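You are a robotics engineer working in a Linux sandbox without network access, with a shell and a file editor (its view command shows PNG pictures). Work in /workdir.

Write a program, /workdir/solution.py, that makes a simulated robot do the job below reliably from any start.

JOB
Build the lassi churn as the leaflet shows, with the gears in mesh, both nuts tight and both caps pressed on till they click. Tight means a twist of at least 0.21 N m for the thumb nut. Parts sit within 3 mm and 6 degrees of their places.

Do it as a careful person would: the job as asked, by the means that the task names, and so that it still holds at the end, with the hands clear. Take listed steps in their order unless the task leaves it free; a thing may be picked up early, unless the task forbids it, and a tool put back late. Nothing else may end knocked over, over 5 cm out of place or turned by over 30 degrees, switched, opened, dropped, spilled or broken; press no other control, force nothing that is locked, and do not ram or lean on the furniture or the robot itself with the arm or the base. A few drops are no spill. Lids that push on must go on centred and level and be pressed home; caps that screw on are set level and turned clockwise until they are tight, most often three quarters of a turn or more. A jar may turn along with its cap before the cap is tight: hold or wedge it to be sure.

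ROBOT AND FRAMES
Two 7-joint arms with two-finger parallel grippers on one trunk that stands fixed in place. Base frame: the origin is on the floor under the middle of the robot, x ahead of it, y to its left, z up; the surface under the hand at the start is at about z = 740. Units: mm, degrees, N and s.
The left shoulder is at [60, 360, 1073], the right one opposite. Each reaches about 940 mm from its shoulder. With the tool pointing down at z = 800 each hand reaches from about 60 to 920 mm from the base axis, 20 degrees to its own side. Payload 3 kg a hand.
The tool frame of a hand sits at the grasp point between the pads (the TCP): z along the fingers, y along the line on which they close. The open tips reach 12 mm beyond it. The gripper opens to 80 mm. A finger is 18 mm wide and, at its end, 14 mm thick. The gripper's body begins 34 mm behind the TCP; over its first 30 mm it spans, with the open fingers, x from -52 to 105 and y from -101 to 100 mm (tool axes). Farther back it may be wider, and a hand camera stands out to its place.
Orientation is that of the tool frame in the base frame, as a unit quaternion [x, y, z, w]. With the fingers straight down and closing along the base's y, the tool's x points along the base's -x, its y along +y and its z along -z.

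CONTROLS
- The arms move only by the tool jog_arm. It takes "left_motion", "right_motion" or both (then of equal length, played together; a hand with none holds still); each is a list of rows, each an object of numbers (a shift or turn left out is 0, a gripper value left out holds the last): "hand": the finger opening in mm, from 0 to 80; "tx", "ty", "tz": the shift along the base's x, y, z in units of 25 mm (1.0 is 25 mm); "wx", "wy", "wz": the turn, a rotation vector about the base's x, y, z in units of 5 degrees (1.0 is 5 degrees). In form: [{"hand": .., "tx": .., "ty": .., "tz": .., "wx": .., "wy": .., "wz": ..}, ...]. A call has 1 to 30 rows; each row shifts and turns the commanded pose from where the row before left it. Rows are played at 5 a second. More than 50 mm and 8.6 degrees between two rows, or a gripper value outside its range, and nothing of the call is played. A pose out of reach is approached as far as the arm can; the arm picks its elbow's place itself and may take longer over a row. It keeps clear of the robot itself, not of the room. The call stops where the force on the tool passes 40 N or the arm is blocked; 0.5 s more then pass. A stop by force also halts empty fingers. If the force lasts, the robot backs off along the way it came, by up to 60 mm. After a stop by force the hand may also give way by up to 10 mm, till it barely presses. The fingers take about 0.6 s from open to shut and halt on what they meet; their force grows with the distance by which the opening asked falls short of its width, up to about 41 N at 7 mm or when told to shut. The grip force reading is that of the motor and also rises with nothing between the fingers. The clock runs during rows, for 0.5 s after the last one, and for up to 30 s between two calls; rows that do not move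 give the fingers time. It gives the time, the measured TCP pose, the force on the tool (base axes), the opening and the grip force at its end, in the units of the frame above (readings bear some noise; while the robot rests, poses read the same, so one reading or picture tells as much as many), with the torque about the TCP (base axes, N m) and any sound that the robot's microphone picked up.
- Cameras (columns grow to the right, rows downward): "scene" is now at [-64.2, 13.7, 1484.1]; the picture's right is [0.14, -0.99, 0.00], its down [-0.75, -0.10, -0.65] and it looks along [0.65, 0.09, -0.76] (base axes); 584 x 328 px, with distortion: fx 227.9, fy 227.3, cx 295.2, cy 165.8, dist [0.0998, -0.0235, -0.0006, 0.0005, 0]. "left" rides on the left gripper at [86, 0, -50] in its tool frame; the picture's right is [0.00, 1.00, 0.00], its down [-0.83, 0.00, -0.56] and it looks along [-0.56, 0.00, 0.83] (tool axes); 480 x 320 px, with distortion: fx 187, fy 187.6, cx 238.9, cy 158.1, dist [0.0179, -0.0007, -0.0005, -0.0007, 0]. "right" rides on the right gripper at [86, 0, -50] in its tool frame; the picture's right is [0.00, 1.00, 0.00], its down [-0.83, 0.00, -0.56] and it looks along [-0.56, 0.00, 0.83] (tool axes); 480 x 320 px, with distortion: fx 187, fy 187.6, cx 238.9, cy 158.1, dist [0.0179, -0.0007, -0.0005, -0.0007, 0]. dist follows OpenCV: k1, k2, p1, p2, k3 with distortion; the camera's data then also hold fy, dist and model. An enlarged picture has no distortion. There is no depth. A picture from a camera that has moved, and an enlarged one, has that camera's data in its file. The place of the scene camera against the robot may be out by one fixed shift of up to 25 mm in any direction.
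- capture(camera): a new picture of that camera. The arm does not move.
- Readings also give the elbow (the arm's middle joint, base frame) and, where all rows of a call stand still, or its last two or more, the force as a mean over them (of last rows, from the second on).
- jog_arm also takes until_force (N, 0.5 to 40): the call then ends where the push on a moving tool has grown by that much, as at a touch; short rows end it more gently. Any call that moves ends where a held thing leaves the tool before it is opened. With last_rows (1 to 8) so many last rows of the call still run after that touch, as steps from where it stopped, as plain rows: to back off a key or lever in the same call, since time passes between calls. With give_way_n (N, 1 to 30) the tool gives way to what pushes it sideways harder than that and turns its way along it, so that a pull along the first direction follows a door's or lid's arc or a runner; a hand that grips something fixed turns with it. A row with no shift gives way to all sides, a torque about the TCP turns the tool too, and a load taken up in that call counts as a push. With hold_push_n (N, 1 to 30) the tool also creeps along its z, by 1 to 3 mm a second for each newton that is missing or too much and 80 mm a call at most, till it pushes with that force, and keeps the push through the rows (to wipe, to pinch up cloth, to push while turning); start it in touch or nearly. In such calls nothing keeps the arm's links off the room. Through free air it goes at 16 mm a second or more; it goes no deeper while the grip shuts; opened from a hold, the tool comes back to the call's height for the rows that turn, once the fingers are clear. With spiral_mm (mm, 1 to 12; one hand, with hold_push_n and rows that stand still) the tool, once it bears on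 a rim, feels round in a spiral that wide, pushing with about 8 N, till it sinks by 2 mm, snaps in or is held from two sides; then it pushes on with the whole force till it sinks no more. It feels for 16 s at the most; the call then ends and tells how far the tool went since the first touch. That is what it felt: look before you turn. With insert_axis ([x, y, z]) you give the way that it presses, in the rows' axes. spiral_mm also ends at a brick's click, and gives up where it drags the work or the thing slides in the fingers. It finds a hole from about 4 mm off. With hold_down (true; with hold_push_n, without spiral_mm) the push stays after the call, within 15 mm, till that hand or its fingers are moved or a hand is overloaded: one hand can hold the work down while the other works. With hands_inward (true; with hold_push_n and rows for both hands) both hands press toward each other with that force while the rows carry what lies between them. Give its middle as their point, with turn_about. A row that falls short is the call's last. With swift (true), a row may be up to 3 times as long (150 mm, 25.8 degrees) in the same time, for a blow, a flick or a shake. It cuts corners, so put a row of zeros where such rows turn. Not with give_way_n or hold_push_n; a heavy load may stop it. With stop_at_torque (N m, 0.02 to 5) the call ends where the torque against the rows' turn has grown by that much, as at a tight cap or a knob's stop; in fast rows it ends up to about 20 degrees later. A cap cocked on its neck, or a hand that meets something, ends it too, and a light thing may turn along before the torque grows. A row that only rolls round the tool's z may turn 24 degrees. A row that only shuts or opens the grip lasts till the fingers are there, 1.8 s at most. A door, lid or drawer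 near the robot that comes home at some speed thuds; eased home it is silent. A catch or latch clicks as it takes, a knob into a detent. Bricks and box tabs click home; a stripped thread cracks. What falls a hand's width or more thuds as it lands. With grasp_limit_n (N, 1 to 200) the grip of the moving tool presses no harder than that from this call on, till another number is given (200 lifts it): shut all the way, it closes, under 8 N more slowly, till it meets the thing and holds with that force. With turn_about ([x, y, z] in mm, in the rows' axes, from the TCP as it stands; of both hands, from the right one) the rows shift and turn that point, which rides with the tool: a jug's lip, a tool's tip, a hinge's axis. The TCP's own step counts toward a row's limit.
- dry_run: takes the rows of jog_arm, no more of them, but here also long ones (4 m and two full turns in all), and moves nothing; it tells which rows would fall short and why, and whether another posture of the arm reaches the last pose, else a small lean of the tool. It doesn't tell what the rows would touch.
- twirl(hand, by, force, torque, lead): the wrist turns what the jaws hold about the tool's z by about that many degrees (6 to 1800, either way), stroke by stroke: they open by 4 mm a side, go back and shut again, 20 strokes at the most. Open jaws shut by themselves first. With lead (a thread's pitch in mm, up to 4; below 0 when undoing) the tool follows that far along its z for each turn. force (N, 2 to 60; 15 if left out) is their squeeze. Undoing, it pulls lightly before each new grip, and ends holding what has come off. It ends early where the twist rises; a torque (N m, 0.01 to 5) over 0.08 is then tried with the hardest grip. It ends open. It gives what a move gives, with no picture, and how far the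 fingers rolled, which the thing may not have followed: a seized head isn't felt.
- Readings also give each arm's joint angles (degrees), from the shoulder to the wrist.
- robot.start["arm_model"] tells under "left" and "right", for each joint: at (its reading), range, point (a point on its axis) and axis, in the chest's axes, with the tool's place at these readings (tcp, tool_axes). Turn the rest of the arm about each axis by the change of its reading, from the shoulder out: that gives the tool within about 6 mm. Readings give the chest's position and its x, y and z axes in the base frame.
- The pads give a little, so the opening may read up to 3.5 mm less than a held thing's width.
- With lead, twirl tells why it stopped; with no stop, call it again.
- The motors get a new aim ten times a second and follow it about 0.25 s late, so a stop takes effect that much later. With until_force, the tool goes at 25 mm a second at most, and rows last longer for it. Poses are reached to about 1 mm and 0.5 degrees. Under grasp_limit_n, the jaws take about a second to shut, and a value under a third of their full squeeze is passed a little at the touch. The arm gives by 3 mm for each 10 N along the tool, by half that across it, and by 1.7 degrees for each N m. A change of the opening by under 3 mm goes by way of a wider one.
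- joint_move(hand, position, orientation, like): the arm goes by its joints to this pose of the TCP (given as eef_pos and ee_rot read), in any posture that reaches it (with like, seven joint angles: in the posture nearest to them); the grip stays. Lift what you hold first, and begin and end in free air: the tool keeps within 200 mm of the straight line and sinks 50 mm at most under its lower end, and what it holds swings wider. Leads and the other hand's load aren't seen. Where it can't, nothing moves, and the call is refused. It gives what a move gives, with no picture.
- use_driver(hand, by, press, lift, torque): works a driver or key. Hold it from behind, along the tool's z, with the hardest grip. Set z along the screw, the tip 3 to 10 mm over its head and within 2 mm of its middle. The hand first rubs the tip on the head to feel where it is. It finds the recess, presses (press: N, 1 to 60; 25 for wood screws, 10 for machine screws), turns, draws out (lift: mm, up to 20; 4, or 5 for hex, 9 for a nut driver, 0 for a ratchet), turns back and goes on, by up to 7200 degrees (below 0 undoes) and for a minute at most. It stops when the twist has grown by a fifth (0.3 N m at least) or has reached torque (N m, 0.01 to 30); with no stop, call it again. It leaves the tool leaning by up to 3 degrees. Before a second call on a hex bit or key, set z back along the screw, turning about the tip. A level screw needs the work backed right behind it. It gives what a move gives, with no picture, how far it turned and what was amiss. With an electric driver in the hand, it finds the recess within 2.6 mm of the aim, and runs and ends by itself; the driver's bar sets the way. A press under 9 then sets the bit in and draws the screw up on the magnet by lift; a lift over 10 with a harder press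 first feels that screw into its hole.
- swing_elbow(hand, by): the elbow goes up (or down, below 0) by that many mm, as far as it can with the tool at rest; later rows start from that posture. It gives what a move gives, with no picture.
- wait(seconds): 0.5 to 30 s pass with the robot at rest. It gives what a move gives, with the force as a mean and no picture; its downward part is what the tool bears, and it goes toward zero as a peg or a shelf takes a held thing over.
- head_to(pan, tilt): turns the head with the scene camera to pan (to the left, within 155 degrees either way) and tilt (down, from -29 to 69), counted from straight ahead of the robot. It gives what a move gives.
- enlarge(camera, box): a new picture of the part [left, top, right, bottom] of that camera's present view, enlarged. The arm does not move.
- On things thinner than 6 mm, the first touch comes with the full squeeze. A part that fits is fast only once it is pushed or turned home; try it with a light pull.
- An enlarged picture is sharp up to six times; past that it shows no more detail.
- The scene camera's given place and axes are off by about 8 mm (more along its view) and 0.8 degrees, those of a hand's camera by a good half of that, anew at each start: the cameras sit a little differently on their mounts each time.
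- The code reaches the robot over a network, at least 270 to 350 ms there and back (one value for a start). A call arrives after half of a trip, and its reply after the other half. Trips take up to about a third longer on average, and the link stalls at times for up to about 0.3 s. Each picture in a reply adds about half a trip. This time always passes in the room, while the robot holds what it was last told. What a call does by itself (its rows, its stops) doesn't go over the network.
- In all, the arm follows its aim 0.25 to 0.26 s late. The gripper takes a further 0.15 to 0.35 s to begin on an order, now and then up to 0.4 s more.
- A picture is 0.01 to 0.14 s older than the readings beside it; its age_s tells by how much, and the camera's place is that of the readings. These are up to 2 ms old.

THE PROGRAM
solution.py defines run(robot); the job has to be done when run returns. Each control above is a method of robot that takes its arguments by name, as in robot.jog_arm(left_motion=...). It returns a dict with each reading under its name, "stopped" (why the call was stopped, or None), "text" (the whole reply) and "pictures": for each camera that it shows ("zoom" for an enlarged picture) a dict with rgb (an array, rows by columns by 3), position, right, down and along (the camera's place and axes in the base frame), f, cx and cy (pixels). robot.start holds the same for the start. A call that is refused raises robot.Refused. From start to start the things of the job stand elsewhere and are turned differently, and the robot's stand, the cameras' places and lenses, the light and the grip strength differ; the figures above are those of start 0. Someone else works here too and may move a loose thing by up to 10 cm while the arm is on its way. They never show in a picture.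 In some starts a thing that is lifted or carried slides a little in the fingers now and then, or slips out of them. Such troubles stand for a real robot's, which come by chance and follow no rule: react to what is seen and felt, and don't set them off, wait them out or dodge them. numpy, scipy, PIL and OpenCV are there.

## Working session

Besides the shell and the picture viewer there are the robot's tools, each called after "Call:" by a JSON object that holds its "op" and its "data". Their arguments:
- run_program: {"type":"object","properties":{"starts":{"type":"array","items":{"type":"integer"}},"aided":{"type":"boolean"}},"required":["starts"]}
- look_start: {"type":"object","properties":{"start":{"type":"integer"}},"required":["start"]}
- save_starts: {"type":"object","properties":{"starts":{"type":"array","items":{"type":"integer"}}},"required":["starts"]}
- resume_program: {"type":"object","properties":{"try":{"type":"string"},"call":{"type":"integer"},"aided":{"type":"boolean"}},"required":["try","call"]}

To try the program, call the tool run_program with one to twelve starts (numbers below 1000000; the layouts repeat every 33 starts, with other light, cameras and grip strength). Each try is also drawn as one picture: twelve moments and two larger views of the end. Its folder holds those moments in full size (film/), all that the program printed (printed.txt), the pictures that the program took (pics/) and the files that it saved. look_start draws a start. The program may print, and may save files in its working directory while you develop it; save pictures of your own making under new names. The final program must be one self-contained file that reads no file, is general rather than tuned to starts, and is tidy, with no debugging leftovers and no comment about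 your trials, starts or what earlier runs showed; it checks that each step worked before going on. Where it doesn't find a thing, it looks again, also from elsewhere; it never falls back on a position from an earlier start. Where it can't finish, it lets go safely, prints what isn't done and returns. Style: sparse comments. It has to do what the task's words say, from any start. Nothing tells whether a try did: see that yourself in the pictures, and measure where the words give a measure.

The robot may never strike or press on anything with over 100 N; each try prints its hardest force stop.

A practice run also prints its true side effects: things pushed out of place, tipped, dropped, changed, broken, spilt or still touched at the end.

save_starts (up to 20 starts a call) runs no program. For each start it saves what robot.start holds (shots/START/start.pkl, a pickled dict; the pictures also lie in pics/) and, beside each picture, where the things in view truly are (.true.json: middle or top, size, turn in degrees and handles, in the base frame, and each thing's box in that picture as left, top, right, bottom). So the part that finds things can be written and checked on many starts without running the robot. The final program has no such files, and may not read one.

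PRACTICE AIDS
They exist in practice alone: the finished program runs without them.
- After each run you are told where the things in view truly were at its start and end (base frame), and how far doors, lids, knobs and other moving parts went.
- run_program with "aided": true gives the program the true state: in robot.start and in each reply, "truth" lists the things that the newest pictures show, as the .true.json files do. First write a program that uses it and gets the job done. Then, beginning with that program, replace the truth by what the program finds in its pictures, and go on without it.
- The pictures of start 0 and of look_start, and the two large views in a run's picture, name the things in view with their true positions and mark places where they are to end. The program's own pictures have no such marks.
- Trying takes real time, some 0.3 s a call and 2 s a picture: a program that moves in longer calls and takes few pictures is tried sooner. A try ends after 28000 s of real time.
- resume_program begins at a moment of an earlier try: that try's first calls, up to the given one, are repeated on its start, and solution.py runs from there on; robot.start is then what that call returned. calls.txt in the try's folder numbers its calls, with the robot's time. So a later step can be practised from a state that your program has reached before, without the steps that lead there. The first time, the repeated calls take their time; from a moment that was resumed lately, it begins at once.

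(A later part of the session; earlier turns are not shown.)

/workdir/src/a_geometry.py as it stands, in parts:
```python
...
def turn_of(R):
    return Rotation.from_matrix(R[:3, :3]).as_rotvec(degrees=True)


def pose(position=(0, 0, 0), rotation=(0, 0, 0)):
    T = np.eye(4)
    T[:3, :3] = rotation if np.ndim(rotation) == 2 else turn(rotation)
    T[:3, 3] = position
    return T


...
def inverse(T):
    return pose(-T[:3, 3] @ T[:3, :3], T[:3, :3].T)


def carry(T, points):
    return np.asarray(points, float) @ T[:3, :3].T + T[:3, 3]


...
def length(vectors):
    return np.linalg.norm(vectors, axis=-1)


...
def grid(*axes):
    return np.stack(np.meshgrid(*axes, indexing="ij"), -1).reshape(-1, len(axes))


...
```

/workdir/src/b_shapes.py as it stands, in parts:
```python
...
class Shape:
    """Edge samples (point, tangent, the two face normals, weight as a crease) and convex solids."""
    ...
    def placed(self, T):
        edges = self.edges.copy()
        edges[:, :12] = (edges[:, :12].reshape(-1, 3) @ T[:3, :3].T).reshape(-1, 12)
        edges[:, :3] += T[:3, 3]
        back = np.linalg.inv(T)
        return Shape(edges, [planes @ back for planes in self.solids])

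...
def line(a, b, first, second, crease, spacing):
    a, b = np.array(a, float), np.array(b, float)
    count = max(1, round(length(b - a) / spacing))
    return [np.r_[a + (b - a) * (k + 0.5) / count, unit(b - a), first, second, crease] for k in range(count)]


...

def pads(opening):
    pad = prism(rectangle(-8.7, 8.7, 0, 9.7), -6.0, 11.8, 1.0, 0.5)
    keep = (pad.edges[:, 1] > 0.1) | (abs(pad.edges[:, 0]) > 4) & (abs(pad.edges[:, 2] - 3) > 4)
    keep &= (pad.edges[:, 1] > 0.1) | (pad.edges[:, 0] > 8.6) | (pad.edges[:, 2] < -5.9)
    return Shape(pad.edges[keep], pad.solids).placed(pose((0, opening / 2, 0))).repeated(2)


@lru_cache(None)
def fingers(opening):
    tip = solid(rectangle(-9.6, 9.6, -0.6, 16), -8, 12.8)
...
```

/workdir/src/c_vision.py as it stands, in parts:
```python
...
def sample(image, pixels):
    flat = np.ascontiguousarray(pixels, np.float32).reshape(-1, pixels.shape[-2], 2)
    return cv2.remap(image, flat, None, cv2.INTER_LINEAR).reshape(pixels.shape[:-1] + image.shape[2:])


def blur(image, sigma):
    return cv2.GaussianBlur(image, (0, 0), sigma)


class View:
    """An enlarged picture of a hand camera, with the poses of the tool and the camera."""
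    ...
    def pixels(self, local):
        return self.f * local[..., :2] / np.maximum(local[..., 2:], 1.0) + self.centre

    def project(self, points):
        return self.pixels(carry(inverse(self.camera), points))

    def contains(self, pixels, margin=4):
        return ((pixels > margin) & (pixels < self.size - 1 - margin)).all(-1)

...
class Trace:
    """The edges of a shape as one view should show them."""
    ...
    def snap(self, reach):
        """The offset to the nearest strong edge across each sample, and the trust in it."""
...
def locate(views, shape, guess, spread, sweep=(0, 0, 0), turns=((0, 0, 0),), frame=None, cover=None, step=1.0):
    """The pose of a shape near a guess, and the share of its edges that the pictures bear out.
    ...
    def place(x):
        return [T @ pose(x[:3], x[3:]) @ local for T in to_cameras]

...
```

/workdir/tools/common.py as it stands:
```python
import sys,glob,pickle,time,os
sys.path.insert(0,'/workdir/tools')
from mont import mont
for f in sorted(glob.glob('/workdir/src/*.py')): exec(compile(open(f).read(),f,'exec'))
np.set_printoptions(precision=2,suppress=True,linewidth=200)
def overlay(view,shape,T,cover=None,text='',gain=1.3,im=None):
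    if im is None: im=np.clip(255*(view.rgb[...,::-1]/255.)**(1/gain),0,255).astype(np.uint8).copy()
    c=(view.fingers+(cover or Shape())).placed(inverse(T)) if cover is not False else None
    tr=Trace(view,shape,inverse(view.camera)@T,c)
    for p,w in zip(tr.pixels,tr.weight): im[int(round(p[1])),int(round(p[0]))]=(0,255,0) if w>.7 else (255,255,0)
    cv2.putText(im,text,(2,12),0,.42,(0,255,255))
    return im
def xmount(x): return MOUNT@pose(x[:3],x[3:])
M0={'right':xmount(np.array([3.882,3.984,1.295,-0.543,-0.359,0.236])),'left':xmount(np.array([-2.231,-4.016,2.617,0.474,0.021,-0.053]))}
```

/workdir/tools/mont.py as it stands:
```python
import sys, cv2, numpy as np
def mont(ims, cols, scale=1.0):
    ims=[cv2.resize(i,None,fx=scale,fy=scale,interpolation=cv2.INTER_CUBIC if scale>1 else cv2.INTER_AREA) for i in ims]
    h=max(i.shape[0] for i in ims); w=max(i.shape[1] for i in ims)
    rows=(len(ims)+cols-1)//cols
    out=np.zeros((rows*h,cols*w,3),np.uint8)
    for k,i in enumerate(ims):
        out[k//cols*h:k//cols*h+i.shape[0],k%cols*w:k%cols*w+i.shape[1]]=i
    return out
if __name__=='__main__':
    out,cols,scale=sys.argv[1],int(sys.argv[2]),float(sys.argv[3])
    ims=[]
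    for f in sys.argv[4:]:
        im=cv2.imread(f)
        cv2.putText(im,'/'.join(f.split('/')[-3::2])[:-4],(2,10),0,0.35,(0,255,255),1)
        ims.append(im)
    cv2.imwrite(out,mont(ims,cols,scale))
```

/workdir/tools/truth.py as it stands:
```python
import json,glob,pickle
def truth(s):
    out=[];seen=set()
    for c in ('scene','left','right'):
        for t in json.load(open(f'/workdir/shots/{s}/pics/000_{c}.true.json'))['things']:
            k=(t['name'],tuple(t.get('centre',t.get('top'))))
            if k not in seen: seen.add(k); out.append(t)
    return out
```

View /workdir/view/a.png

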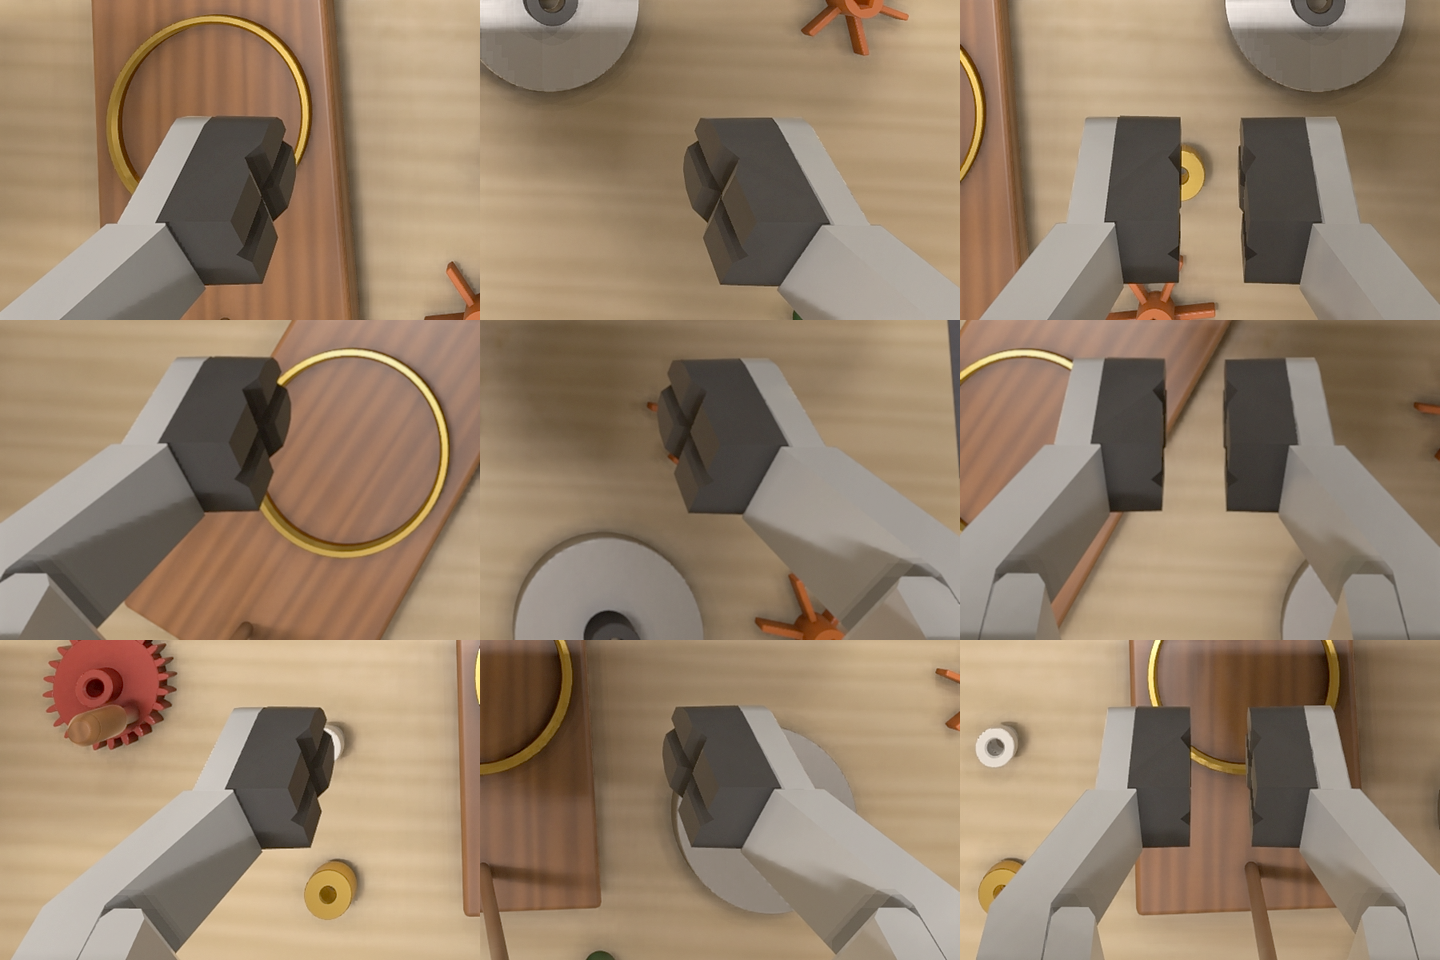

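```bash
cd /workdir && cat > tools/t3.py <<'EOF'
exec(open('/workdir/tools/common.py').read())
from scipy.optimize import least_squares
E=pickle.load(open('runs/008_start0/pics.pkl','rb'))
vs=[View(e['pic'],MOUNT,80) for e in E if e['side']=='left' and e['tag'][:3]=='pad']
# corner pixels in padl, padr, pad10 left, pad10 right
C={'shank front outer tip':[(108,225),(389,227),(96,224),(398,224)],
   'shank front inner tip':[(162,223),(343,227),(155,224),(357,224)],
   'pad back outer':[(203,285),(300,286),(162,284),(346,284)],
   'finger front outer root':[(118,224),(382,226),(110,223),(400,223)],
   'finger front outer tip':[(172,124),(328,122),(124,122),(380,122)],
   'pad tip outer':[(207,118),(295,119),(158,117),(345,118)],
   'pad root outer':[(157,222),(350,226),(145,222),(363,223)],
   'pad tip inner':[(282,118),(222,119),(220,117),(281,118)],
   'pad back inner':[(265,282),(240,284),(219,282),(287,283)],
}
for k,px in C.items():
    def res(p):
        return np.concatenate([v.pixels(carry(inverse(M0['left']),[p[0],s*(p[1]+o/2),p[2]]))-q for v,s,o,q in zip([vs[0],vs[1],vs[2],vs[2]],(-1,1,-1,1),(80,80,10,10),px)])
    r=least_squares(res,[0,5,0],loss='soft_l1'); print(k,r.x,r.fun)
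ims=[cv2.resize(np.clip(255*(v.rgb[...,::-1]/255.)**(1/1.8),0,255).astype(np.uint8),None,fx=1.5,fy=1.5) for v in (vs[0],vs[2])]
cv2.imwrite('view/a.png',np.hstack(ims))
EOF
python3 tools/t3.py
```

```text
shank front outer tip [ 7.52 15.39 -5.27] [ 6.76  0.15  1.19 -1.35  1.21  0.25 10.33  0.47]
shank front inner tip [10.02  7.76 -6.49] [ 0.48  1.82  0.57 -1.75 -2.05 -0.08 -3.33  0.07]
pad back outer [-7.37  8.01 -6.12] [-0.71  0.3  -0.44 -0.3  -1.32 -0.06 -4.21  0.06]
finger front outer root [ 9.04 13.68 -5.91] [ 2.88  0.15  2.7  -1.37 -1.96  0.26 -1.89  0.46]
finger front outer tip [ 9.3  14.03  8.63] [ 0.52 -1.76  0.57  0.61 -1.08  0.08 -1.21  0.28]
pad tip outer [10.1   8.84  8.79] [-0.46 -0.04 -0.33 -0.72 -0.5   0.84 -0.67 -0.02]
pad root outer [ 9.47  8.96 -6.03] [-0.76  1.37 -0.51 -2.19 -0.68  0.49 -1.01 -0.36]
pad tip inner [ 6.71 -0.3  11.16] [-2.72  0.02 -1.34 -0.78 -0.13  0.88 -0.28 -0.07]
pad back inner [-8.16 -0.19 -5.54] [-2.46  1.43 -1.02 -0.26 -1.07  0.08 -2.78 -0.87]
```

```bash
cd /workdir && cat > tools/t3.py <<'EOF'
exec(open('/workdir/tools/common.py').read())
def padm(o,m):
    X=8.8
    segs=[((X,1.5,10+m[0]),(X,8,10+m[0])),          # tip
          ((X,9.3+m[1],-5),(X,9.3+m[2],8)),   # pad/finger front
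          ((X,13.9+m[3],-4),(X,13.9+m[4],8)), # finger outer
          ((7,8+m[5],-6),(-7,8+m[6],-6)),     # top boundary
          ((-8+m[7],1,-6),(-8+m[7],7.5,-6)),  # back
          ((X,10,-5.8+m[8]),(X,13.5,-5.8+m[8])),
          ((-5,m[9],-6),(-7.7,m[9],-6)),
          ]
    e=sum((line(a,b,(1,0,-1),(1,0,-1),1,0.7) for a,b in segs),[])
    s=Shape(e).placed(pose((0,o/2,0)))
    return s+s.placed(np.diag([1.,-1,1,1]))
D=[]
m=np.zeros(11)
for d in sorted(glob.glob('runs/00[89]*')):
  E=pickle.load(open(d+'/pics.pkl','rb'))
  for side in('left','right'):
    vs=[View(e['pic'],MOUNT,80) for e in E if e['side']==side and e['tag'][:3]=='pad']
    for v in vs: v.camera=MOUNT; v.fingers=Shape()
    T,s=locate(vs[:2],padm(80,m),np.eye(4),[8,8,8,.6,.6,.6],(16,14,16),step=1.5)
    x0=np.r_[T[:3,3],turn_of(T)]
    ref=None
    if d.endswith('start0'): Tt=MOUNT@inverse(M0[side]); ref=np.r_[Tt[:3,3],turn_of(Tt)]
    D.append([d,side,vs,x0,ref]); print(d,side,x0,round(s,2),ref)
from scipy.optimize import least_squares
for it in range(3):
    obs=[]
    for d,side,vs,x,ref in D:
        o=[]
        for v,op in zip(vs,(80,80,10+m[10])):
            sh=padm(op,m); T=inverse(MOUNT)@pose(x[:3],x[3:])
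            keep=v.contains(v.pixels(carry(T,sh.edges[:,:3])))
            tr=Trace(v,sh,T); off,tru=tr.snap([6,3,2][it]); o.append((keep,tr.pixels+off[:,None]*tr.normals,tr.normals*np.sqrt(tru)[:,None]))
        obs.append(o)
    def res1(i,x,P):
        T=inverse(MOUNT)@pose(x[:3],x[3:])
        r=np.concatenate([((v.pixels(carry(T,p[k]))-t)*n).sum(1) for v,p,(k,t,n) in zip(D[i][2],P,obs[i])])
        r=r/np.sqrt(1+(r/.7)**2)**.5
        return np.r_[r*.4,x/[5,5,5,.3,.3,.3],(x-D[i][4])/[.1,.1,.1,.03,.03,.03] if D[i][4] is not None else []]
    @lru_cache(20)
    def PP(m): return [padm(op,m).edges[:,:3] for op in (80,80,10+m[10])]
    def res(z):
        P=PP(tuple(z[:11])); return np.concatenate([res1(i,z[11+6*i:17+6*i],P) for i in range(len(D))])
    r=least_squares(res,np.concatenate([m]+[d[3] for d in D]),max_nfev=6)
    m=r.x[:11]
    for i,d in enumerate(D): d[3]=r.x[11+6*i:17+6*i]
    print(m,np.median(abs(r.fun))/.4)
for d in D: print(d[0],d[1],d[3],d[4])
print(np.mean([d[3] for d in D],0),np.std([d[3] for d in D],0))
EOF
time python3 tools/t3.py
```

```text
runs/008_start0 left [-1.69  2.1  -5.2  -0.14  0.11 -0.09] 0.85 [-2.23  2.15 -5.15 -0.01 -0.47  0.06]
runs/008_start0 right [ 5.12 -2.75  2.03  0.14  0.32  0.03] 0.82 [ 4.49 -3.16  1.96 -0.16  0.54 -0.4 ]
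runs/008_start11 left [-1.98  2.58  4.7   0.13  0.07 -0.28] 0.79 None
runs/008_start11 right [ 5.16 -0.39 -8.89  0.15  0.28  0.09] 0.85 None
runs/008_start18 left [ 1.66  1.54  4.03 -0.03 -0.06 -0.08] 0.78 None
runs/008_start18 right [ 4.05  0.86  5.2   0.28  0.09 -0.07] 0.77 None
runs/008_start5 left [-3.88 -1.18  7.55  0.21  0.01 -0.26] 0.76 None
runs/008_start5 right [ 5.77  3.28 -7.11 -0.11  0.2   0.22] 0.85 None
runs/009_start1 left [ 4.66 -0.45  4.76 -0.21  0.12  0.04] 0.78 None
runs/009_start1 right [-0.07 -1.4  -1.9   0.08  0.29  0.18] 0.84 None
runs/009_start10 left [ 2.38  0.53 -2.4  -0.2   0.12 -0.13] 0.81 None
runs/009_start10 right [-1.86  1.5   4.56  0.34  0.03  0.01] 0.8 None
runs/009_start12 left [ 4.77 -0.77 -4.84 -0.25  0.28  0.03] 0.79 None
runs/009_start12 right [ 5.39 -2.77 -0.31 -0.19  0.28  0.15] 0.79 None
runs/009_start13 left [ 4.58  1.08 -1.37 -0.2   0.18 -0.04] 0.79 None
runs/009_start13 right [-4.35 -3.61  5.16 -0.21  0.23  0.24] 0.75 None
runs/009_start14 left [-0.43 -5.56  7.11 -0.02 -0.13 -0.06] 0.77 None
runs/009_start14 right [ 1.98  4.79 -2.68  0.11  0.15  0.05] 0.83 None
runs/009_start2 left [ 7.4   4.28 -2.46  0.09  0.17 -0.27] 0.8 None
runs/009_start2 right [ 3.93 -7.63 -1.22  0.44  0.1   0.09] 0.81 None
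runs/009_start3 left [ 6.84 -0.39 -3.67 -0.22  0.05 -0.  ] 0.79 None
runs/009_start3 right [ 4.86  3.74 -4.8  -0.31  0.14  0.26] 0.85 None
runs/009_start4 left [ 1.6  -3.79 -4.15 -0.09  0.36 -0.1 ] 0.8 None
runs/009_start4 right [ 5.78  0.65 -5.65  0.05  0.43  0.22] 0.83 None
runs/009_start6 left [-2.57  2.79  0.7  -0.35  0.24  0.09] 0.82 None
runs/009_start6 right [ 3.29  1.06 -6.43  0.17  0.49 -0.03] 0.83 None
runs/009_start7 left [-6.73  4.09  8.36 -0.01  0.11 -0.11] 0.76 None
runs/009_start7 right [ 3.79 -0.18  1.42  0.14  0.1   0.12] 0.8 None
runs/009_start8 left [-3.12  0.98  3.18  0.05  0.17 -0.13] 0.77 None
runs/009_start8 right [-7.74  0.11  6.46 -0.32  0.17  0.26] 0.79 None
runs/009_start9 left [ 0.38 -0.89 -2.48 -0.12  0.23 -0.11] 0.81 None
runs/009_start9 right [ 0.86 -0.13 -0.42 -0.12  0.14  0.2 ] 0.8 None
[-0.35  0.26  0.23  0.56  0.49  0.12  0.11  0.2  -0.1  -0.18 -0.2 ] 0.31647341592327755
[-0.35  0.26  0.23  0.56  0.5   0.11  0.1   0.23 -0.09 -0.16 -0.19] 0.31064402668347624
[-0.34  0.26  0.23  0.56  0.5   0.11  0.1   0.24 -0.08 -0.14 -0.16] 0.29379474885851564
runs/008_start0 left [-2.19  2.19 -5.04 -0.02 -0.47  0.06] [-2.23  2.15 -5.15 -0.01 -0.47  0.06]
runs/008_start0 right [ 4.6  -3.01  2.13 -0.16  0.54 -0.4 ] [ 4.49 -3.16  1.96 -0.16  0.54 -0.4 ]
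runs/008_start11 left [-2.48  2.62  4.88  0.14 -0.05 -0.21] None
runs/008_start11 right [ 4.7  -0.2  -8.77  0.34  0.02  0.39] None
runs/008_start18 left [ 1.17  1.63  4.16  0.05 -0.08  0.06] None
runs/008_start18 right [ 3.53  0.76  5.35  0.17 -0.03 -0.29] None
runs/008_start5 left [-4.34 -1.21  7.68  0.14 -0.08 -0.36] None
runs/008_start5 right [ 5.34  3.49 -6.99  0.1  -0.04  0.58] None
runs/009_start1 left [ 4.14 -0.35  4.9  -0.11  0.03  0.22] None
runs/009_start1 right [-0.49 -1.47 -1.77  0.01  0.01  0.05] None
runs/009_start10 left [ 1.88  0.62 -2.24 -0.13 -0.06  0.07] None
runs/009_start10 right [-2.34  1.36  4.71  0.2  -0.08 -0.29] None
runs/009_start12 left [ 4.32 -0.6  -4.7  -0.09  0.08  0.41] None
runs/009_start12 right [ 4.87 -2.8  -0.17 -0.2   0.16  0.18] None
runs/009_start13 left [ 4.17  1.31 -1.27  0.    0.03  0.4 ] None
runs/009_start13 right [-4.89 -3.68  5.31 -0.25  0.09  0.16] None
runs/009_start14 left [-0.98 -5.53  7.29  0.03 -0.12  0.  ] None
runs/009_start14 right [ 1.54  4.98 -2.55  0.3  -0.04  0.36] None
runs/009_start2 left [ 6.96  4.38 -2.33  0.16  0.01 -0.12] None
runs/009_start2 right [ 3.48 -7.78 -1.1   0.33 -0.08 -0.15] None
runs/009_start3 left [ 6.43 -0.34 -3.55 -0.19 -0.09  0.08] None
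runs/009_start3 right [ 4.36  3.64 -4.65 -0.39 -0.03 -0.02] None
runs/009_start4 left [ 1.17 -3.83 -4.02 -0.14  0.12 -0.17] None
runs/009_start4 right [ 5.31  0.47 -5.51 -0.1   0.14 -0.17] None
runs/009_start6 left [-3.03  2.86  0.83 -0.29  0.09  0.19] None
runs/009_start6 right [ 2.87  0.92 -6.31  0.05  0.17 -0.3 ] None
runs/009_start7 left [-7.21  4.11  8.49 -0.01  0.04 -0.15] None
runs/009_start7 right [ 3.36 -0.25  1.52  0.08 -0.07  0.03] None
runs/009_start8 left [-3.64  1.03  3.35  0.07  0.06 -0.03] None
runs/009_start8 right [-8.23  0.08  6.62 -0.34  0.01  0.19] None
runs/009_start9 left [-0.05 -0.86 -2.36 -0.1   0.04 -0.06] None
runs/009_start9 right [ 0.43 -0.2  -0.29 -0.18 -0.04  0.06] None
[ 1.09  0.13  0.11 -0.02  0.01  0.02] [3.97 2.83 4.72 0.18 0.15 0.24]
real	0m22.614s
user	0m32.516s
sys	0m0.728s
```

```bash
cd /workdir && python3 - <<'EOF'
import re
s=open('src/b_shapes.py').read()
a=s.index('def pads(opening):'); b=s.index('@lru_cache(None)\ndef fingers')
s=s[:a]+'''def open_pads():
    strokes = [((8.8, 1.5, 9.66), (8.8, 8, 9.66)), ((8.8, 9.55, -5), (8.8, 9.55, 8)),
               ((8.8, 14.43, -4), (8.8, 14.43, 8)), ((7, 8.1, -6), (-7, 8.1, -6)),
               ((-7.76, 1, -6), (-7.76, 7.5, -6)), ((8.8, 10, -5.88), (8.8, 13.5, -5.88)),
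               ((-5, -0.14, -6), (-7.7, -0.14, -6))]
    pad = Shape([edge for a, b in strokes for edge in line(a, b, (1, 0, -1), (1, 0, -1), 1, 0.7)])
    pad = pad.placed(pose((0, 40, 0)))
    return pad + pad.placed(np.diag([1.0, -1, 1, 1]))


'''+s[b:]
open('src/b_shapes.py','w').write(s)
EOF
python3 - <<'EOF'
import sys,pickle; sys.path.insert(0,'/workdir/tools')
from truth import truth
for t in truth(0): print({k:v for k,v in t.items() if k!='box'})
st=pickle.load(open('/workdir/shots/0/start.pkl','rb'))
for s in('left','right'):
  m=st['arm_model'][s]
  for k,v in m.items():
    if k=='joints':
        for j in v: print(j)
    else: print(k,v)
EOF
```

```text
{'name': 'churn base', 'centre': [436.0, 22.0, 821.0], 'size': [270.0, 135.0, 162.0], 'yaw': 7.0, 'tilt': 0, 'foot_top_z': [740.0, 902.0]}
{'name': 'churn pot', 'centre': [754.0, 401.0, 784.0], 'size': [100.0, 100.0, 88.0], 'yaw': -63.0, 'tilt': 0, 'foot_top_z': [740.0, 828.0]}
{'name': 'churn shaft', 'centre': [785.0, 266.0, 824.0], 'size': [16.0, 16.0, 159.0], 'yaw': -101.0, 'tilt': 2, 'foot_top_z': [744.0, 904.0]}
{'name': 'paddle wheel', 'centre': [371.0, 447.0, 749.0], 'size': [68.0, 61.0, 18.0], 'yaw': 69.0, 'tilt': 0, 'foot_top_z': [740.0, 758.0]}
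{'name': 'paddle wheel', 'centre': [550.0, 173.0, 749.0], 'size': [68.0, 61.0, 18.0], 'yaw': -84.0, 'tilt': 0, 'foot_top_z': [740.0, 758.0]}
{'name': 'paddle spacer', 'centre': [552.0, 414.0, 746.0], 'size': [20.0, 20.0, 12.0], 'yaw': 113.0, 'tilt': 0, 'foot_top_z': [740.0, 752.0]}
{'name': 'pot lid', 'centre': [371.0, 267.0, 751.0], 'size': [108.0, 108.0, 22.0], 'yaw': 172.0, 'tilt': 0, 'foot_top_z': [740.0, 762.0]}
{'name': 'pillar', 'centre': [791.0, -24.0, 796.0], 'size': [28.0, 28.0, 112.0], 'yaw': 110.0, 'tilt': 0, 'foot_top_z': [740.0, 852.0]}
{'name': 'pillar', 'centre': [733.0, -286.0, 796.0], 'size': [28.0, 28.0, 112.0], 'yaw': -31.0, 'tilt': 0, 'foot_top_z': [740.0, 852.0]}
{'name': 'bridge', 'centre': [719.0, 81.0, 765.0], 'size': [256.0, 36.0, 50.0], 'yaw': 84.0, 'tilt': 0, 'foot_top_z': [740.0, 790.0]}
{'name': 'shaft bush', 'centre': [630.0, -214.0, 749.0], 'size': [23.0, 23.0, 19.0], 'yaw': 44.0, 'tilt': 0, 'foot_top_z': [740.0, 759.0]}
{'name': 'axle collar', 'centre': [497.0, -156.0, 744.0], 'size': [24.0, 24.0, 8.0], 'yaw': -178.0, 'tilt': 0, 'foot_top_z': [740.0, 748.0]}
{'name': 'small gear', 'centre': [552.0, -359.0, 750.0], 'size': [35.0, 34.0, 20.0], 'yaw': 180.0, 'tilt': 0, 'foot_top_z': [740.0, 760.0]}
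{'name': 'crank gear', 'centre': [760.0, -191.0, 767.0], 'size': [77.0, 77.0, 54.0], 'yaw': 74.0, 'tilt': 0, 'foot_top_z': [740.0, 794.0]}
{'name': 'thumb nut', 'centre': [426.0, -172.0, 747.0], 'size': [28.0, 28.0, 15.0], 'yaw': 89.0, 'tilt': 0, 'foot_top_z': [740.0, 755.0]}
{'name': 'thumb nut', 'centre': [470.0, 187.0, 747.0], 'size': [28.0, 28.0, 15.0], 'yaw': -128.0, 'tilt': 0, 'foot_top_z': [740.0, 755.0]}
at [21.58, -9.9, 5.74, 128.45, 1.12, 61.4, 26.69]
range [[-164.0, 164.0], [-99.0, 99.0], [-164.0, 164.0], [6.0, 174.0], [-164.0, 164.0], [-33.0, 179.0], [-209.0, 119.0]]
point [[60.0, 360.0, 0.0], [60.0, 360.0, 0.0], [9.5, 380.0, 311.3], [81.6, 342.6, 325.4], [417.4, 171.9, 214.0], [417.4, 171.9, 214.0], [496.0, 132.3, 107.0]]
axis [[0.0, 0.0, -1.0], [0.3678, 0.9299, 0.0], [0.1598, -0.0632, -0.9851], [0.4576, 0.889, 0.0172], [-0.7844, 0.3945, 0.4786], [0.4494, 0.8933, 0.0001], [-0.0001, 0.0, 1.0]]
slides [False, False, False, False, False, False, False]
tcp [496.0, 132.3, 7.0]
tool_axes [[-1.0, 0.0002, -0.0001], [0.0002, 1.0, 0.0], [0.0001, 0.0, -1.0]]
at [-0.31, -5.06, 0.19, 123.43, 0.02, 61.63, -0.12]
range [[-164.0, 164.0], [-99.0, 99.0], [-164.0, 164.0], [6.0, 174.0], [-164.0, 164.0], [-33.0, 179.0], [-209.0, 119.0]]
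point [[60.0, -360.0, 0.0], [60.0, -360.0, 0.0], [32.1, -359.9, 314.8], [114.3, -360.0, 322.0], [491.4, -360.8, 212.2], [491.4, -360.8, 212.2], [579.4, -361.0, 105.2]]
axis [[0.0, 0.0, 1.0], [0.0054, 1.0, 0.0], [-0.0882, 0.0005, 0.9961], [0.0021, 1.0, -0.0003], [0.8799, -0.002, -0.4752], [0.0022, 1.0, 0.0], [-0.0001, 0.0, -1.0]]
slides [False, False, False, False, False, False, False]
tcp [579.4, -361.0, 5.2]
tool_axes [[-1.0, 0.0002, 0.0001], [0.0002, 1.0, 0.0], [-0.0001, 0.0, -1.0]]
```

```bash
cd /workdir && cat >> tools/common.py <<'EOF'
def padcal(E,side):
    vs=[View(e['pic'],MOUNT,80) for e in E if e['side']==side and e['tag'] in('padl','padr')]
    for v in vs: v.camera=MOUNT; v.fingers=Shape()
    T,s=locate(vs,open_pads(),np.eye(4),[8,8,8,.3,.3,.3],(16,14,16),step=1.5)
    return inverse(T)@MOUNT
def survey_views(d):
    E=pickle.load(open(d+'/pics.pkl','rb'))
    M={s:padcal(E,s) for s in('left','right')}
    return [View(e['pic'],M[e['side']],80) for e in E if e['tag']=='survey'],E
EOF
cat > tools/t4.py <<'EOF'
exec(open('/workdir/tools/common.py').read())
ims=[]
names=set()
for d in sys.argv[1:]:
    vs,E=survey_views(d)
    for e in E:
        for t in e.get('truth') or []: names.add(t['name'])
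    xs=np.arange(1100,200,-1.5); ys=np.arange(750,-750,-1.5)
    P=grid(xs,ys,[TABLE+5]).reshape(len(xs),len(ys),3)
    best=np.zeros(P.shape[:2]); out=np.zeros(P.shape,np.uint8)
    for v in vs:
        px=v.project(P); dd=v.camera[:3,3]-P
        w=v.contains(px)*dd[...,2]/length(dd)
        m=w>best; out[m]=sample(v.rgb,px)[m]; best=np.maximum(best,w)
    ims.append(out[...,::-1])
print(names)
cv2.imwrite('view/a.png',mont(ims,2,1.0))
EOF
python3 tools/t4.py runs/008_start5 runs/009_start2 runs/009_start7 runs/009_start12
```

```text
{'pillar', 'bridge', 'pot lid', 'thumb nut', 'churn shaft', 'shaft bush', 'axle collar', 'paddle spacer', 'paddle wheel', 'small gear', 'churn pot', 'churn base', 'crank gear'}
```

View /workdir/view/a.png

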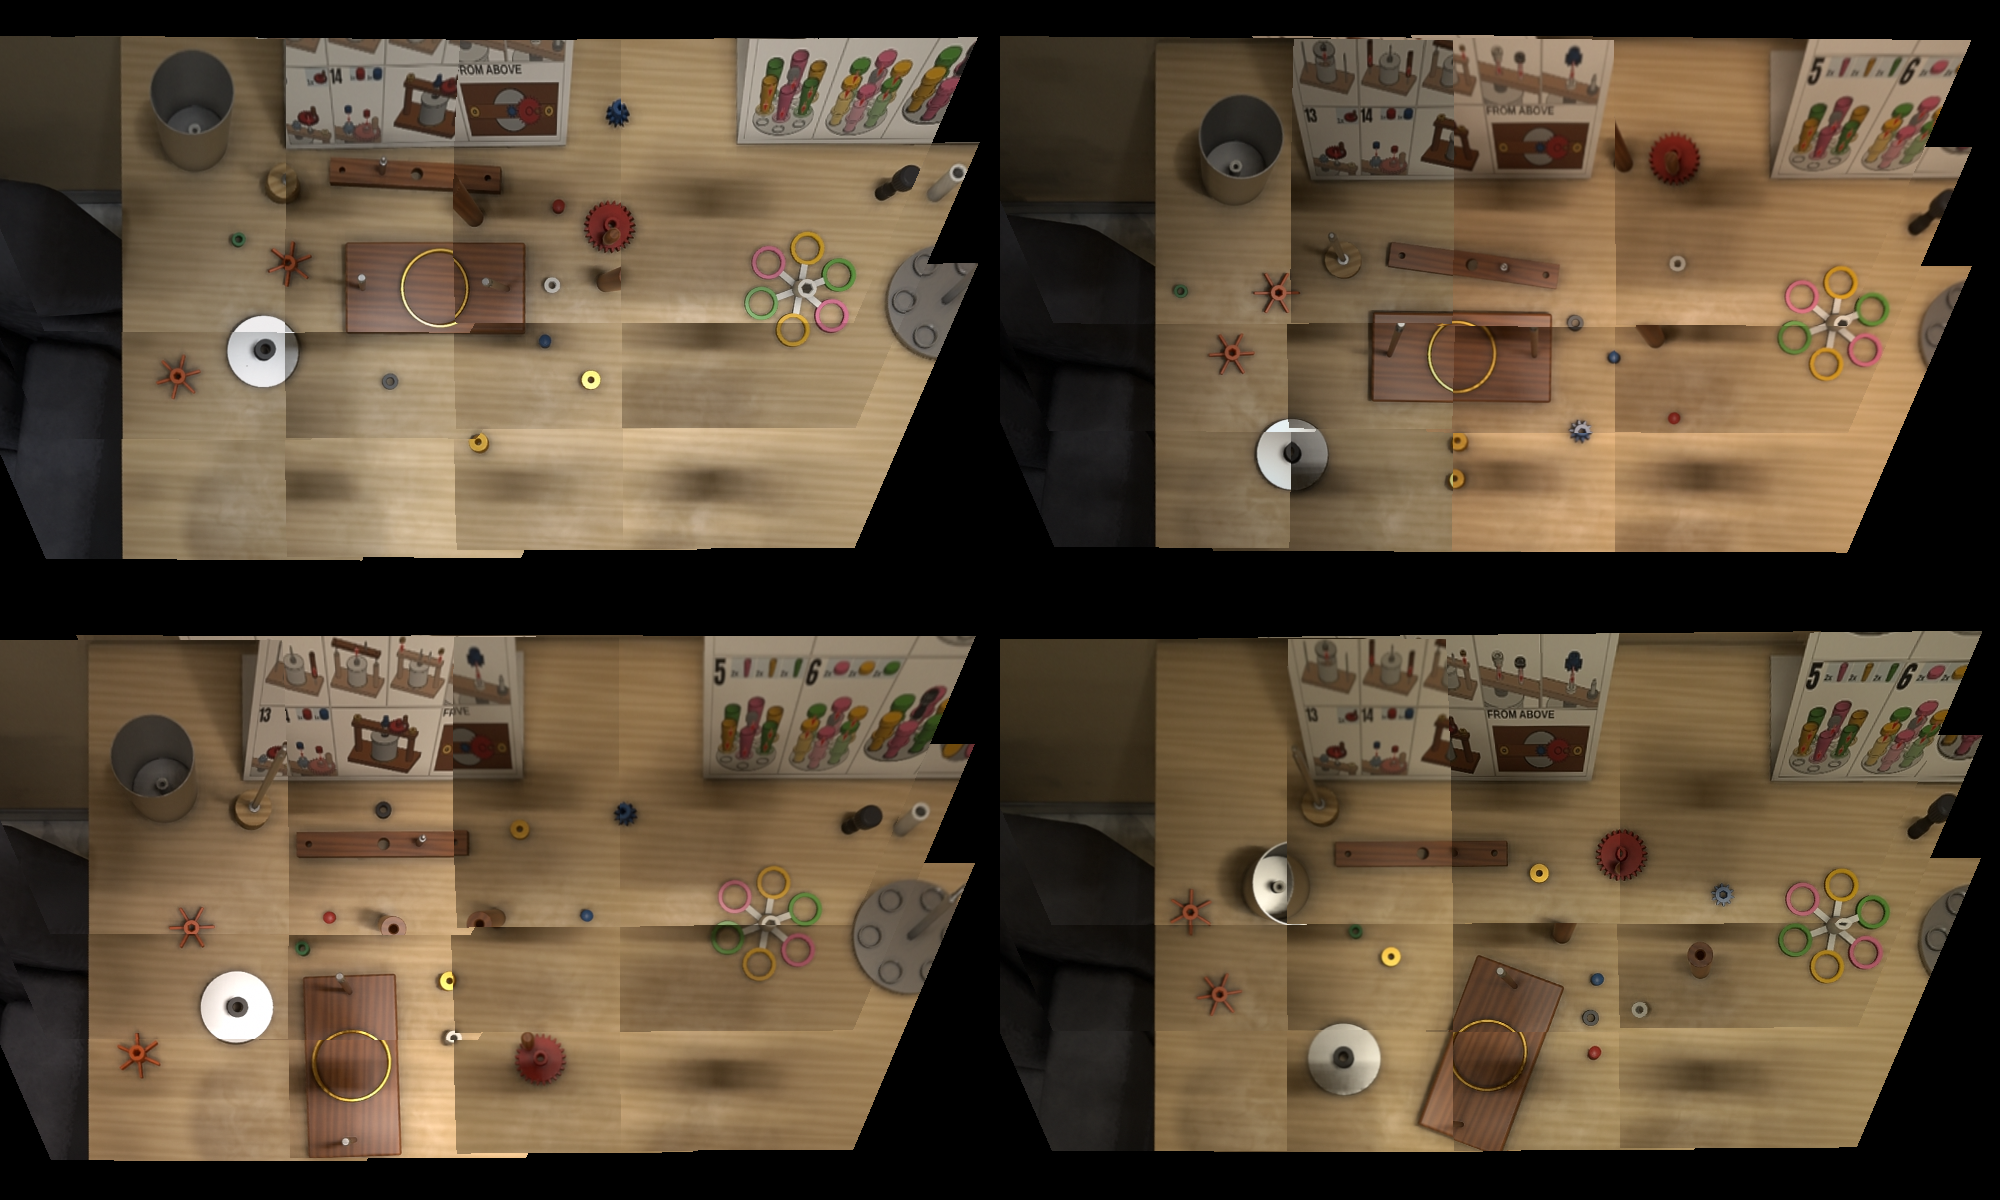

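```bash
cd /workdir && cat > src/d_chart.py <<'EOF'


# ---------------------------------------------------------------- finding parts on the table

def tint(rgb):
    """Redness, blueness and brightness on a log scale."""
    red, green, blue = np.moveaxis(np.log(np.asarray(rgb, np.float32) + 10), -1, 0)
    return np.stack([red - green, blue - green, (red + green + blue) / 3], -1)


class Chart:
    """The table from above, merged from several views for one height at a time."""

    STEP, CORNER, SIZE = 1.5, np.array([150.0, -650.0]), (600, 900)

    def __init__(self, views):
        self.views, self.layers = views, {}
        rows, columns = np.indices(self.SIZE[::-1])
        self.places = (self.CORNER + self.STEP * np.dstack([columns, rows])).astype(np.float32)
        self.woods = [np.median(tint(rgb[weight > 0.3][::7]), 0) for rgb, weight in self.flattened(0)]

    def flattened(self, height):
        plane = np.array([[self.STEP, 0, self.CORNER[0]], [0, self.STEP, self.CORNER[1]],
                          [0, 0, TABLE + height], [0, 0, 1]])
        for view in self.views:
            lens = np.array([[view.f, 0, view.centre[0]], [0, view.f, view.centre[1]], [0, 0, 1]])
            frame = np.pad(np.ones(view.size[::-1] - 10, np.float32), 5)
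            flat = cv2.warpPerspective(np.dstack([view.rgb, frame]), lens @ inverse(view.camera)[:3] @ plane,
                                       self.SIZE, flags=cv2.WARP_INVERSE_MAP | cv2.INTER_LINEAR)
            eye = view.camera[:3, 3].astype(np.float32)
            slant = np.hypot(*np.moveaxis(self.places - eye[:2], -1, 0)) / (eye[2] - TABLE - height)
            yield flat[..., :3], (flat[..., 3] * np.clip(1.5 - slant, 0, 0.7)).astype(np.float32)

    def layer(self, height):
        """The tint against the table's, and the edge direction as a doubled angle."""
        if height not in self.layers:
            total = np.zeros((*self.SIZE[::-1], 6), np.float32)
            for wood, (rgb, weight) in zip(self.woods, self.flattened(height)):
                x, y, w, h = cv2.boundingRect((weight > 0).astype(np.uint8))
                if min(w, h) > 2:
                    part = np.s_[y:y + h, x:x + w]
                    colour = tint(rgb[part]) - wood
                    gy, gx = np.gradient(blur(colour, 0.8), axis=(0, 1))
                    xx, yy, xy = (np.einsum("ijk,ijk->ij", a, b) for a, b in ((gx, gx), (gy, gy), (gx, gy)))
                    power = xx + yy + 0.025 ** 2
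                    features = np.dstack([colour, (xx - yy) / power, 2 * xy / power, np.ones_like(power)])
                    total[part] += weight[part][..., None] * features
            self.layers[height] = total[..., :5] / np.maximum(total[..., 5:], 0.5)
        return self.layers[height]

    def pattern(self, height, edges):
        """How well the level edges of a shape match at each place."""
        half = int(abs(edges[:, :2]).max() / self.STEP) + 2
        columns, rows = (np.round(edges[:, :2] / self.STEP).astype(int) + half).T
        tx, ty = edges[:, 3:5].T
        match = 0
        for channel, values in ((3, ty * ty - tx * tx), (4, -2 * tx * ty)):
            kernel = np.zeros((2 * half + 1,) * 2, np.float32)
            np.add.at(kernel, (rows, columns), values / len(edges))
            match = match + cv2.filter2D(self.layer(height)[..., channel], -1, kernel)
        return match

    def colour(self, height, inner, outer):
        half = int(outer / self.STEP) + 1
        radius = self.STEP * np.hypot(*(np.indices((2 * half + 1,) * 2) - half))
        kernel = ((radius >= inner) & (radius <= outer)).astype(np.float32)
        return cv2.filter2D(self.layer(height)[..., :3], -1, kernel / kernel.sum())
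EOF
cat >> tools/common.py <<'EOF'
NAMES={'churn base':'base','churn pot':'pot','churn shaft':'shaft','paddle wheel':'wheel','paddle spacer':'spacer','pot lid':'lid','pillar':'pillar','bridge':'bridge','shaft bush':'bush','axle collar':'collar','small gear':'pinion','crank gear':'crank','thumb nut':'nut'}
def truths(E):
    out={}
    for e in E:
        for t in e.get('truth') or []:
            if t['name'] in NAMES and not any(k[0]==NAMES[t['name']] and abs(k[1]-t['centre'][0])+abs(k[2]-t['centre'][1])<8 for k in out): out[(NAMES[t['name']],*t['centre'][:2])]=t['yaw']
    return out
EOF
cat > tools/t5.py <<'EOF'
exec(open('/workdir/tools/common.py').read())
H={'base':(20,10,45),'pot':(88,0,45),'shaft':(23,10,23),'wheel':(18,6,10),'spacer':(12,5,9),'lid':(9,25,50),'pillar':(112,7,13),'bridge':(14,11,16),'bush':(19,6,10),'collar':(8,6,11),'pinion':(20,6,10),'crank':(10,12,32),'nut':(15,6,13)}
S={k:[] for k in H}
allv={}
for d in sorted(glob.glob('runs/00[89]*')):
    vs,E=survey_views(d); t=time.time(); c=Chart(vs)
    allv[d]=([(e['pic'],inverse(v.tool)@v.camera) for v,e in zip(vs,[e for e in E if e['tag']=='survey'])],truths(E))
    for (k,x,y),yaw in truths(E).items():
        i,j=np.round((np.array([x,y])-c.CORNER)/c.STEP).astype(int)
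        S[k].append(c.colour(*H[k])[j,i])
print(time.time()-t)
pickle.dump(allv,open('view/surveys.pkl','wb'))
for k in S: a=np.array(S[k]); print(k,len(a),a.mean(0),a.std(0),a.min(0),a.max(0))
ims=[]
for h in (14,50,112):
    L=c.layer(h); ims.append(np.clip(128+L[...,[1,2,0]]*120,0,255).astype(np.uint8).transpose(1,0,2)[::-1,::-1].copy())
ims.append(np.clip(np.dstack([length(c.layer(14)[...,3:])]*3)*255,0,255).astype(np.uint8).transpose(1,0,2)[::-1,::-1].copy())
cv2.imwrite('view/a.png',mont(ims,2,1.0))
EOF
python3 tools/t5.py
```

```text
3.7934672832489014
base 16 [ 0.22 -0.07 -0.4 ] [0.01 0.03 0.05] [ 0.2  -0.12 -0.52] [ 0.25 -0.02 -0.31]
pot 16 [-0.11  0.19 -0.46] [0.01 0.01 0.08] [-0.12  0.17 -0.58] [-0.1   0.21 -0.31]
shaft 16 [ 0.04 -0.1  -0.06] [0.   0.01 0.07] [ 0.03 -0.12 -0.2 ] [ 0.05 -0.08  0.02]
wheel 32 [ 0.49 -0.24 -0.31] [0.03 0.06 0.12] [ 0.42 -0.35 -0.59] [ 0.54 -0.02 -0.07]
spacer 16 [-0.48 -0.13 -0.46] [0.06 0.03 0.13] [-0.55 -0.2  -0.78] [-0.37 -0.05 -0.19]
lid 16 [-0.13  0.23  0.28] [0.01 0.02 0.06] [-0.15  0.2   0.19] [-0.1   0.26  0.39]
pillar 32 [ 0.24 -0.13 -0.53] [0.03 0.05 0.13] [ 0.17 -0.21 -0.82] [ 0.27 -0.04 -0.32]
bridge 16 [ 0.23 -0.1  -0.44] [0.02 0.02 0.04] [ 0.2  -0.14 -0.53] [ 0.26 -0.06 -0.37]
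bush 16 [-0.12  0.21  0.31] [0.02 0.02 0.09] [-0.15  0.16  0.14] [-0.07  0.23  0.42]
collar 16 [-0.07  0.16 -0.69] [0.02 0.03 0.11] [-0.09  0.1  -0.99] [-0.04  0.19 -0.57]
pinion 16 [-0.39  0.55 -0.45] [0.05 0.04 0.09] [-0.5   0.47 -0.63] [-0.3   0.63 -0.31]
crank 16 [ 0.73  0.1  -0.68] [0.06 0.03 0.07] [ 0.63  0.03 -0.81] [ 0.86  0.14 -0.57]
nut 32 [ 0.08 -0.5  -0.21] [0.03 0.05 0.13] [-0.01 -0.6  -0.47] [ 0.14 -0.34  0.1 ]
```

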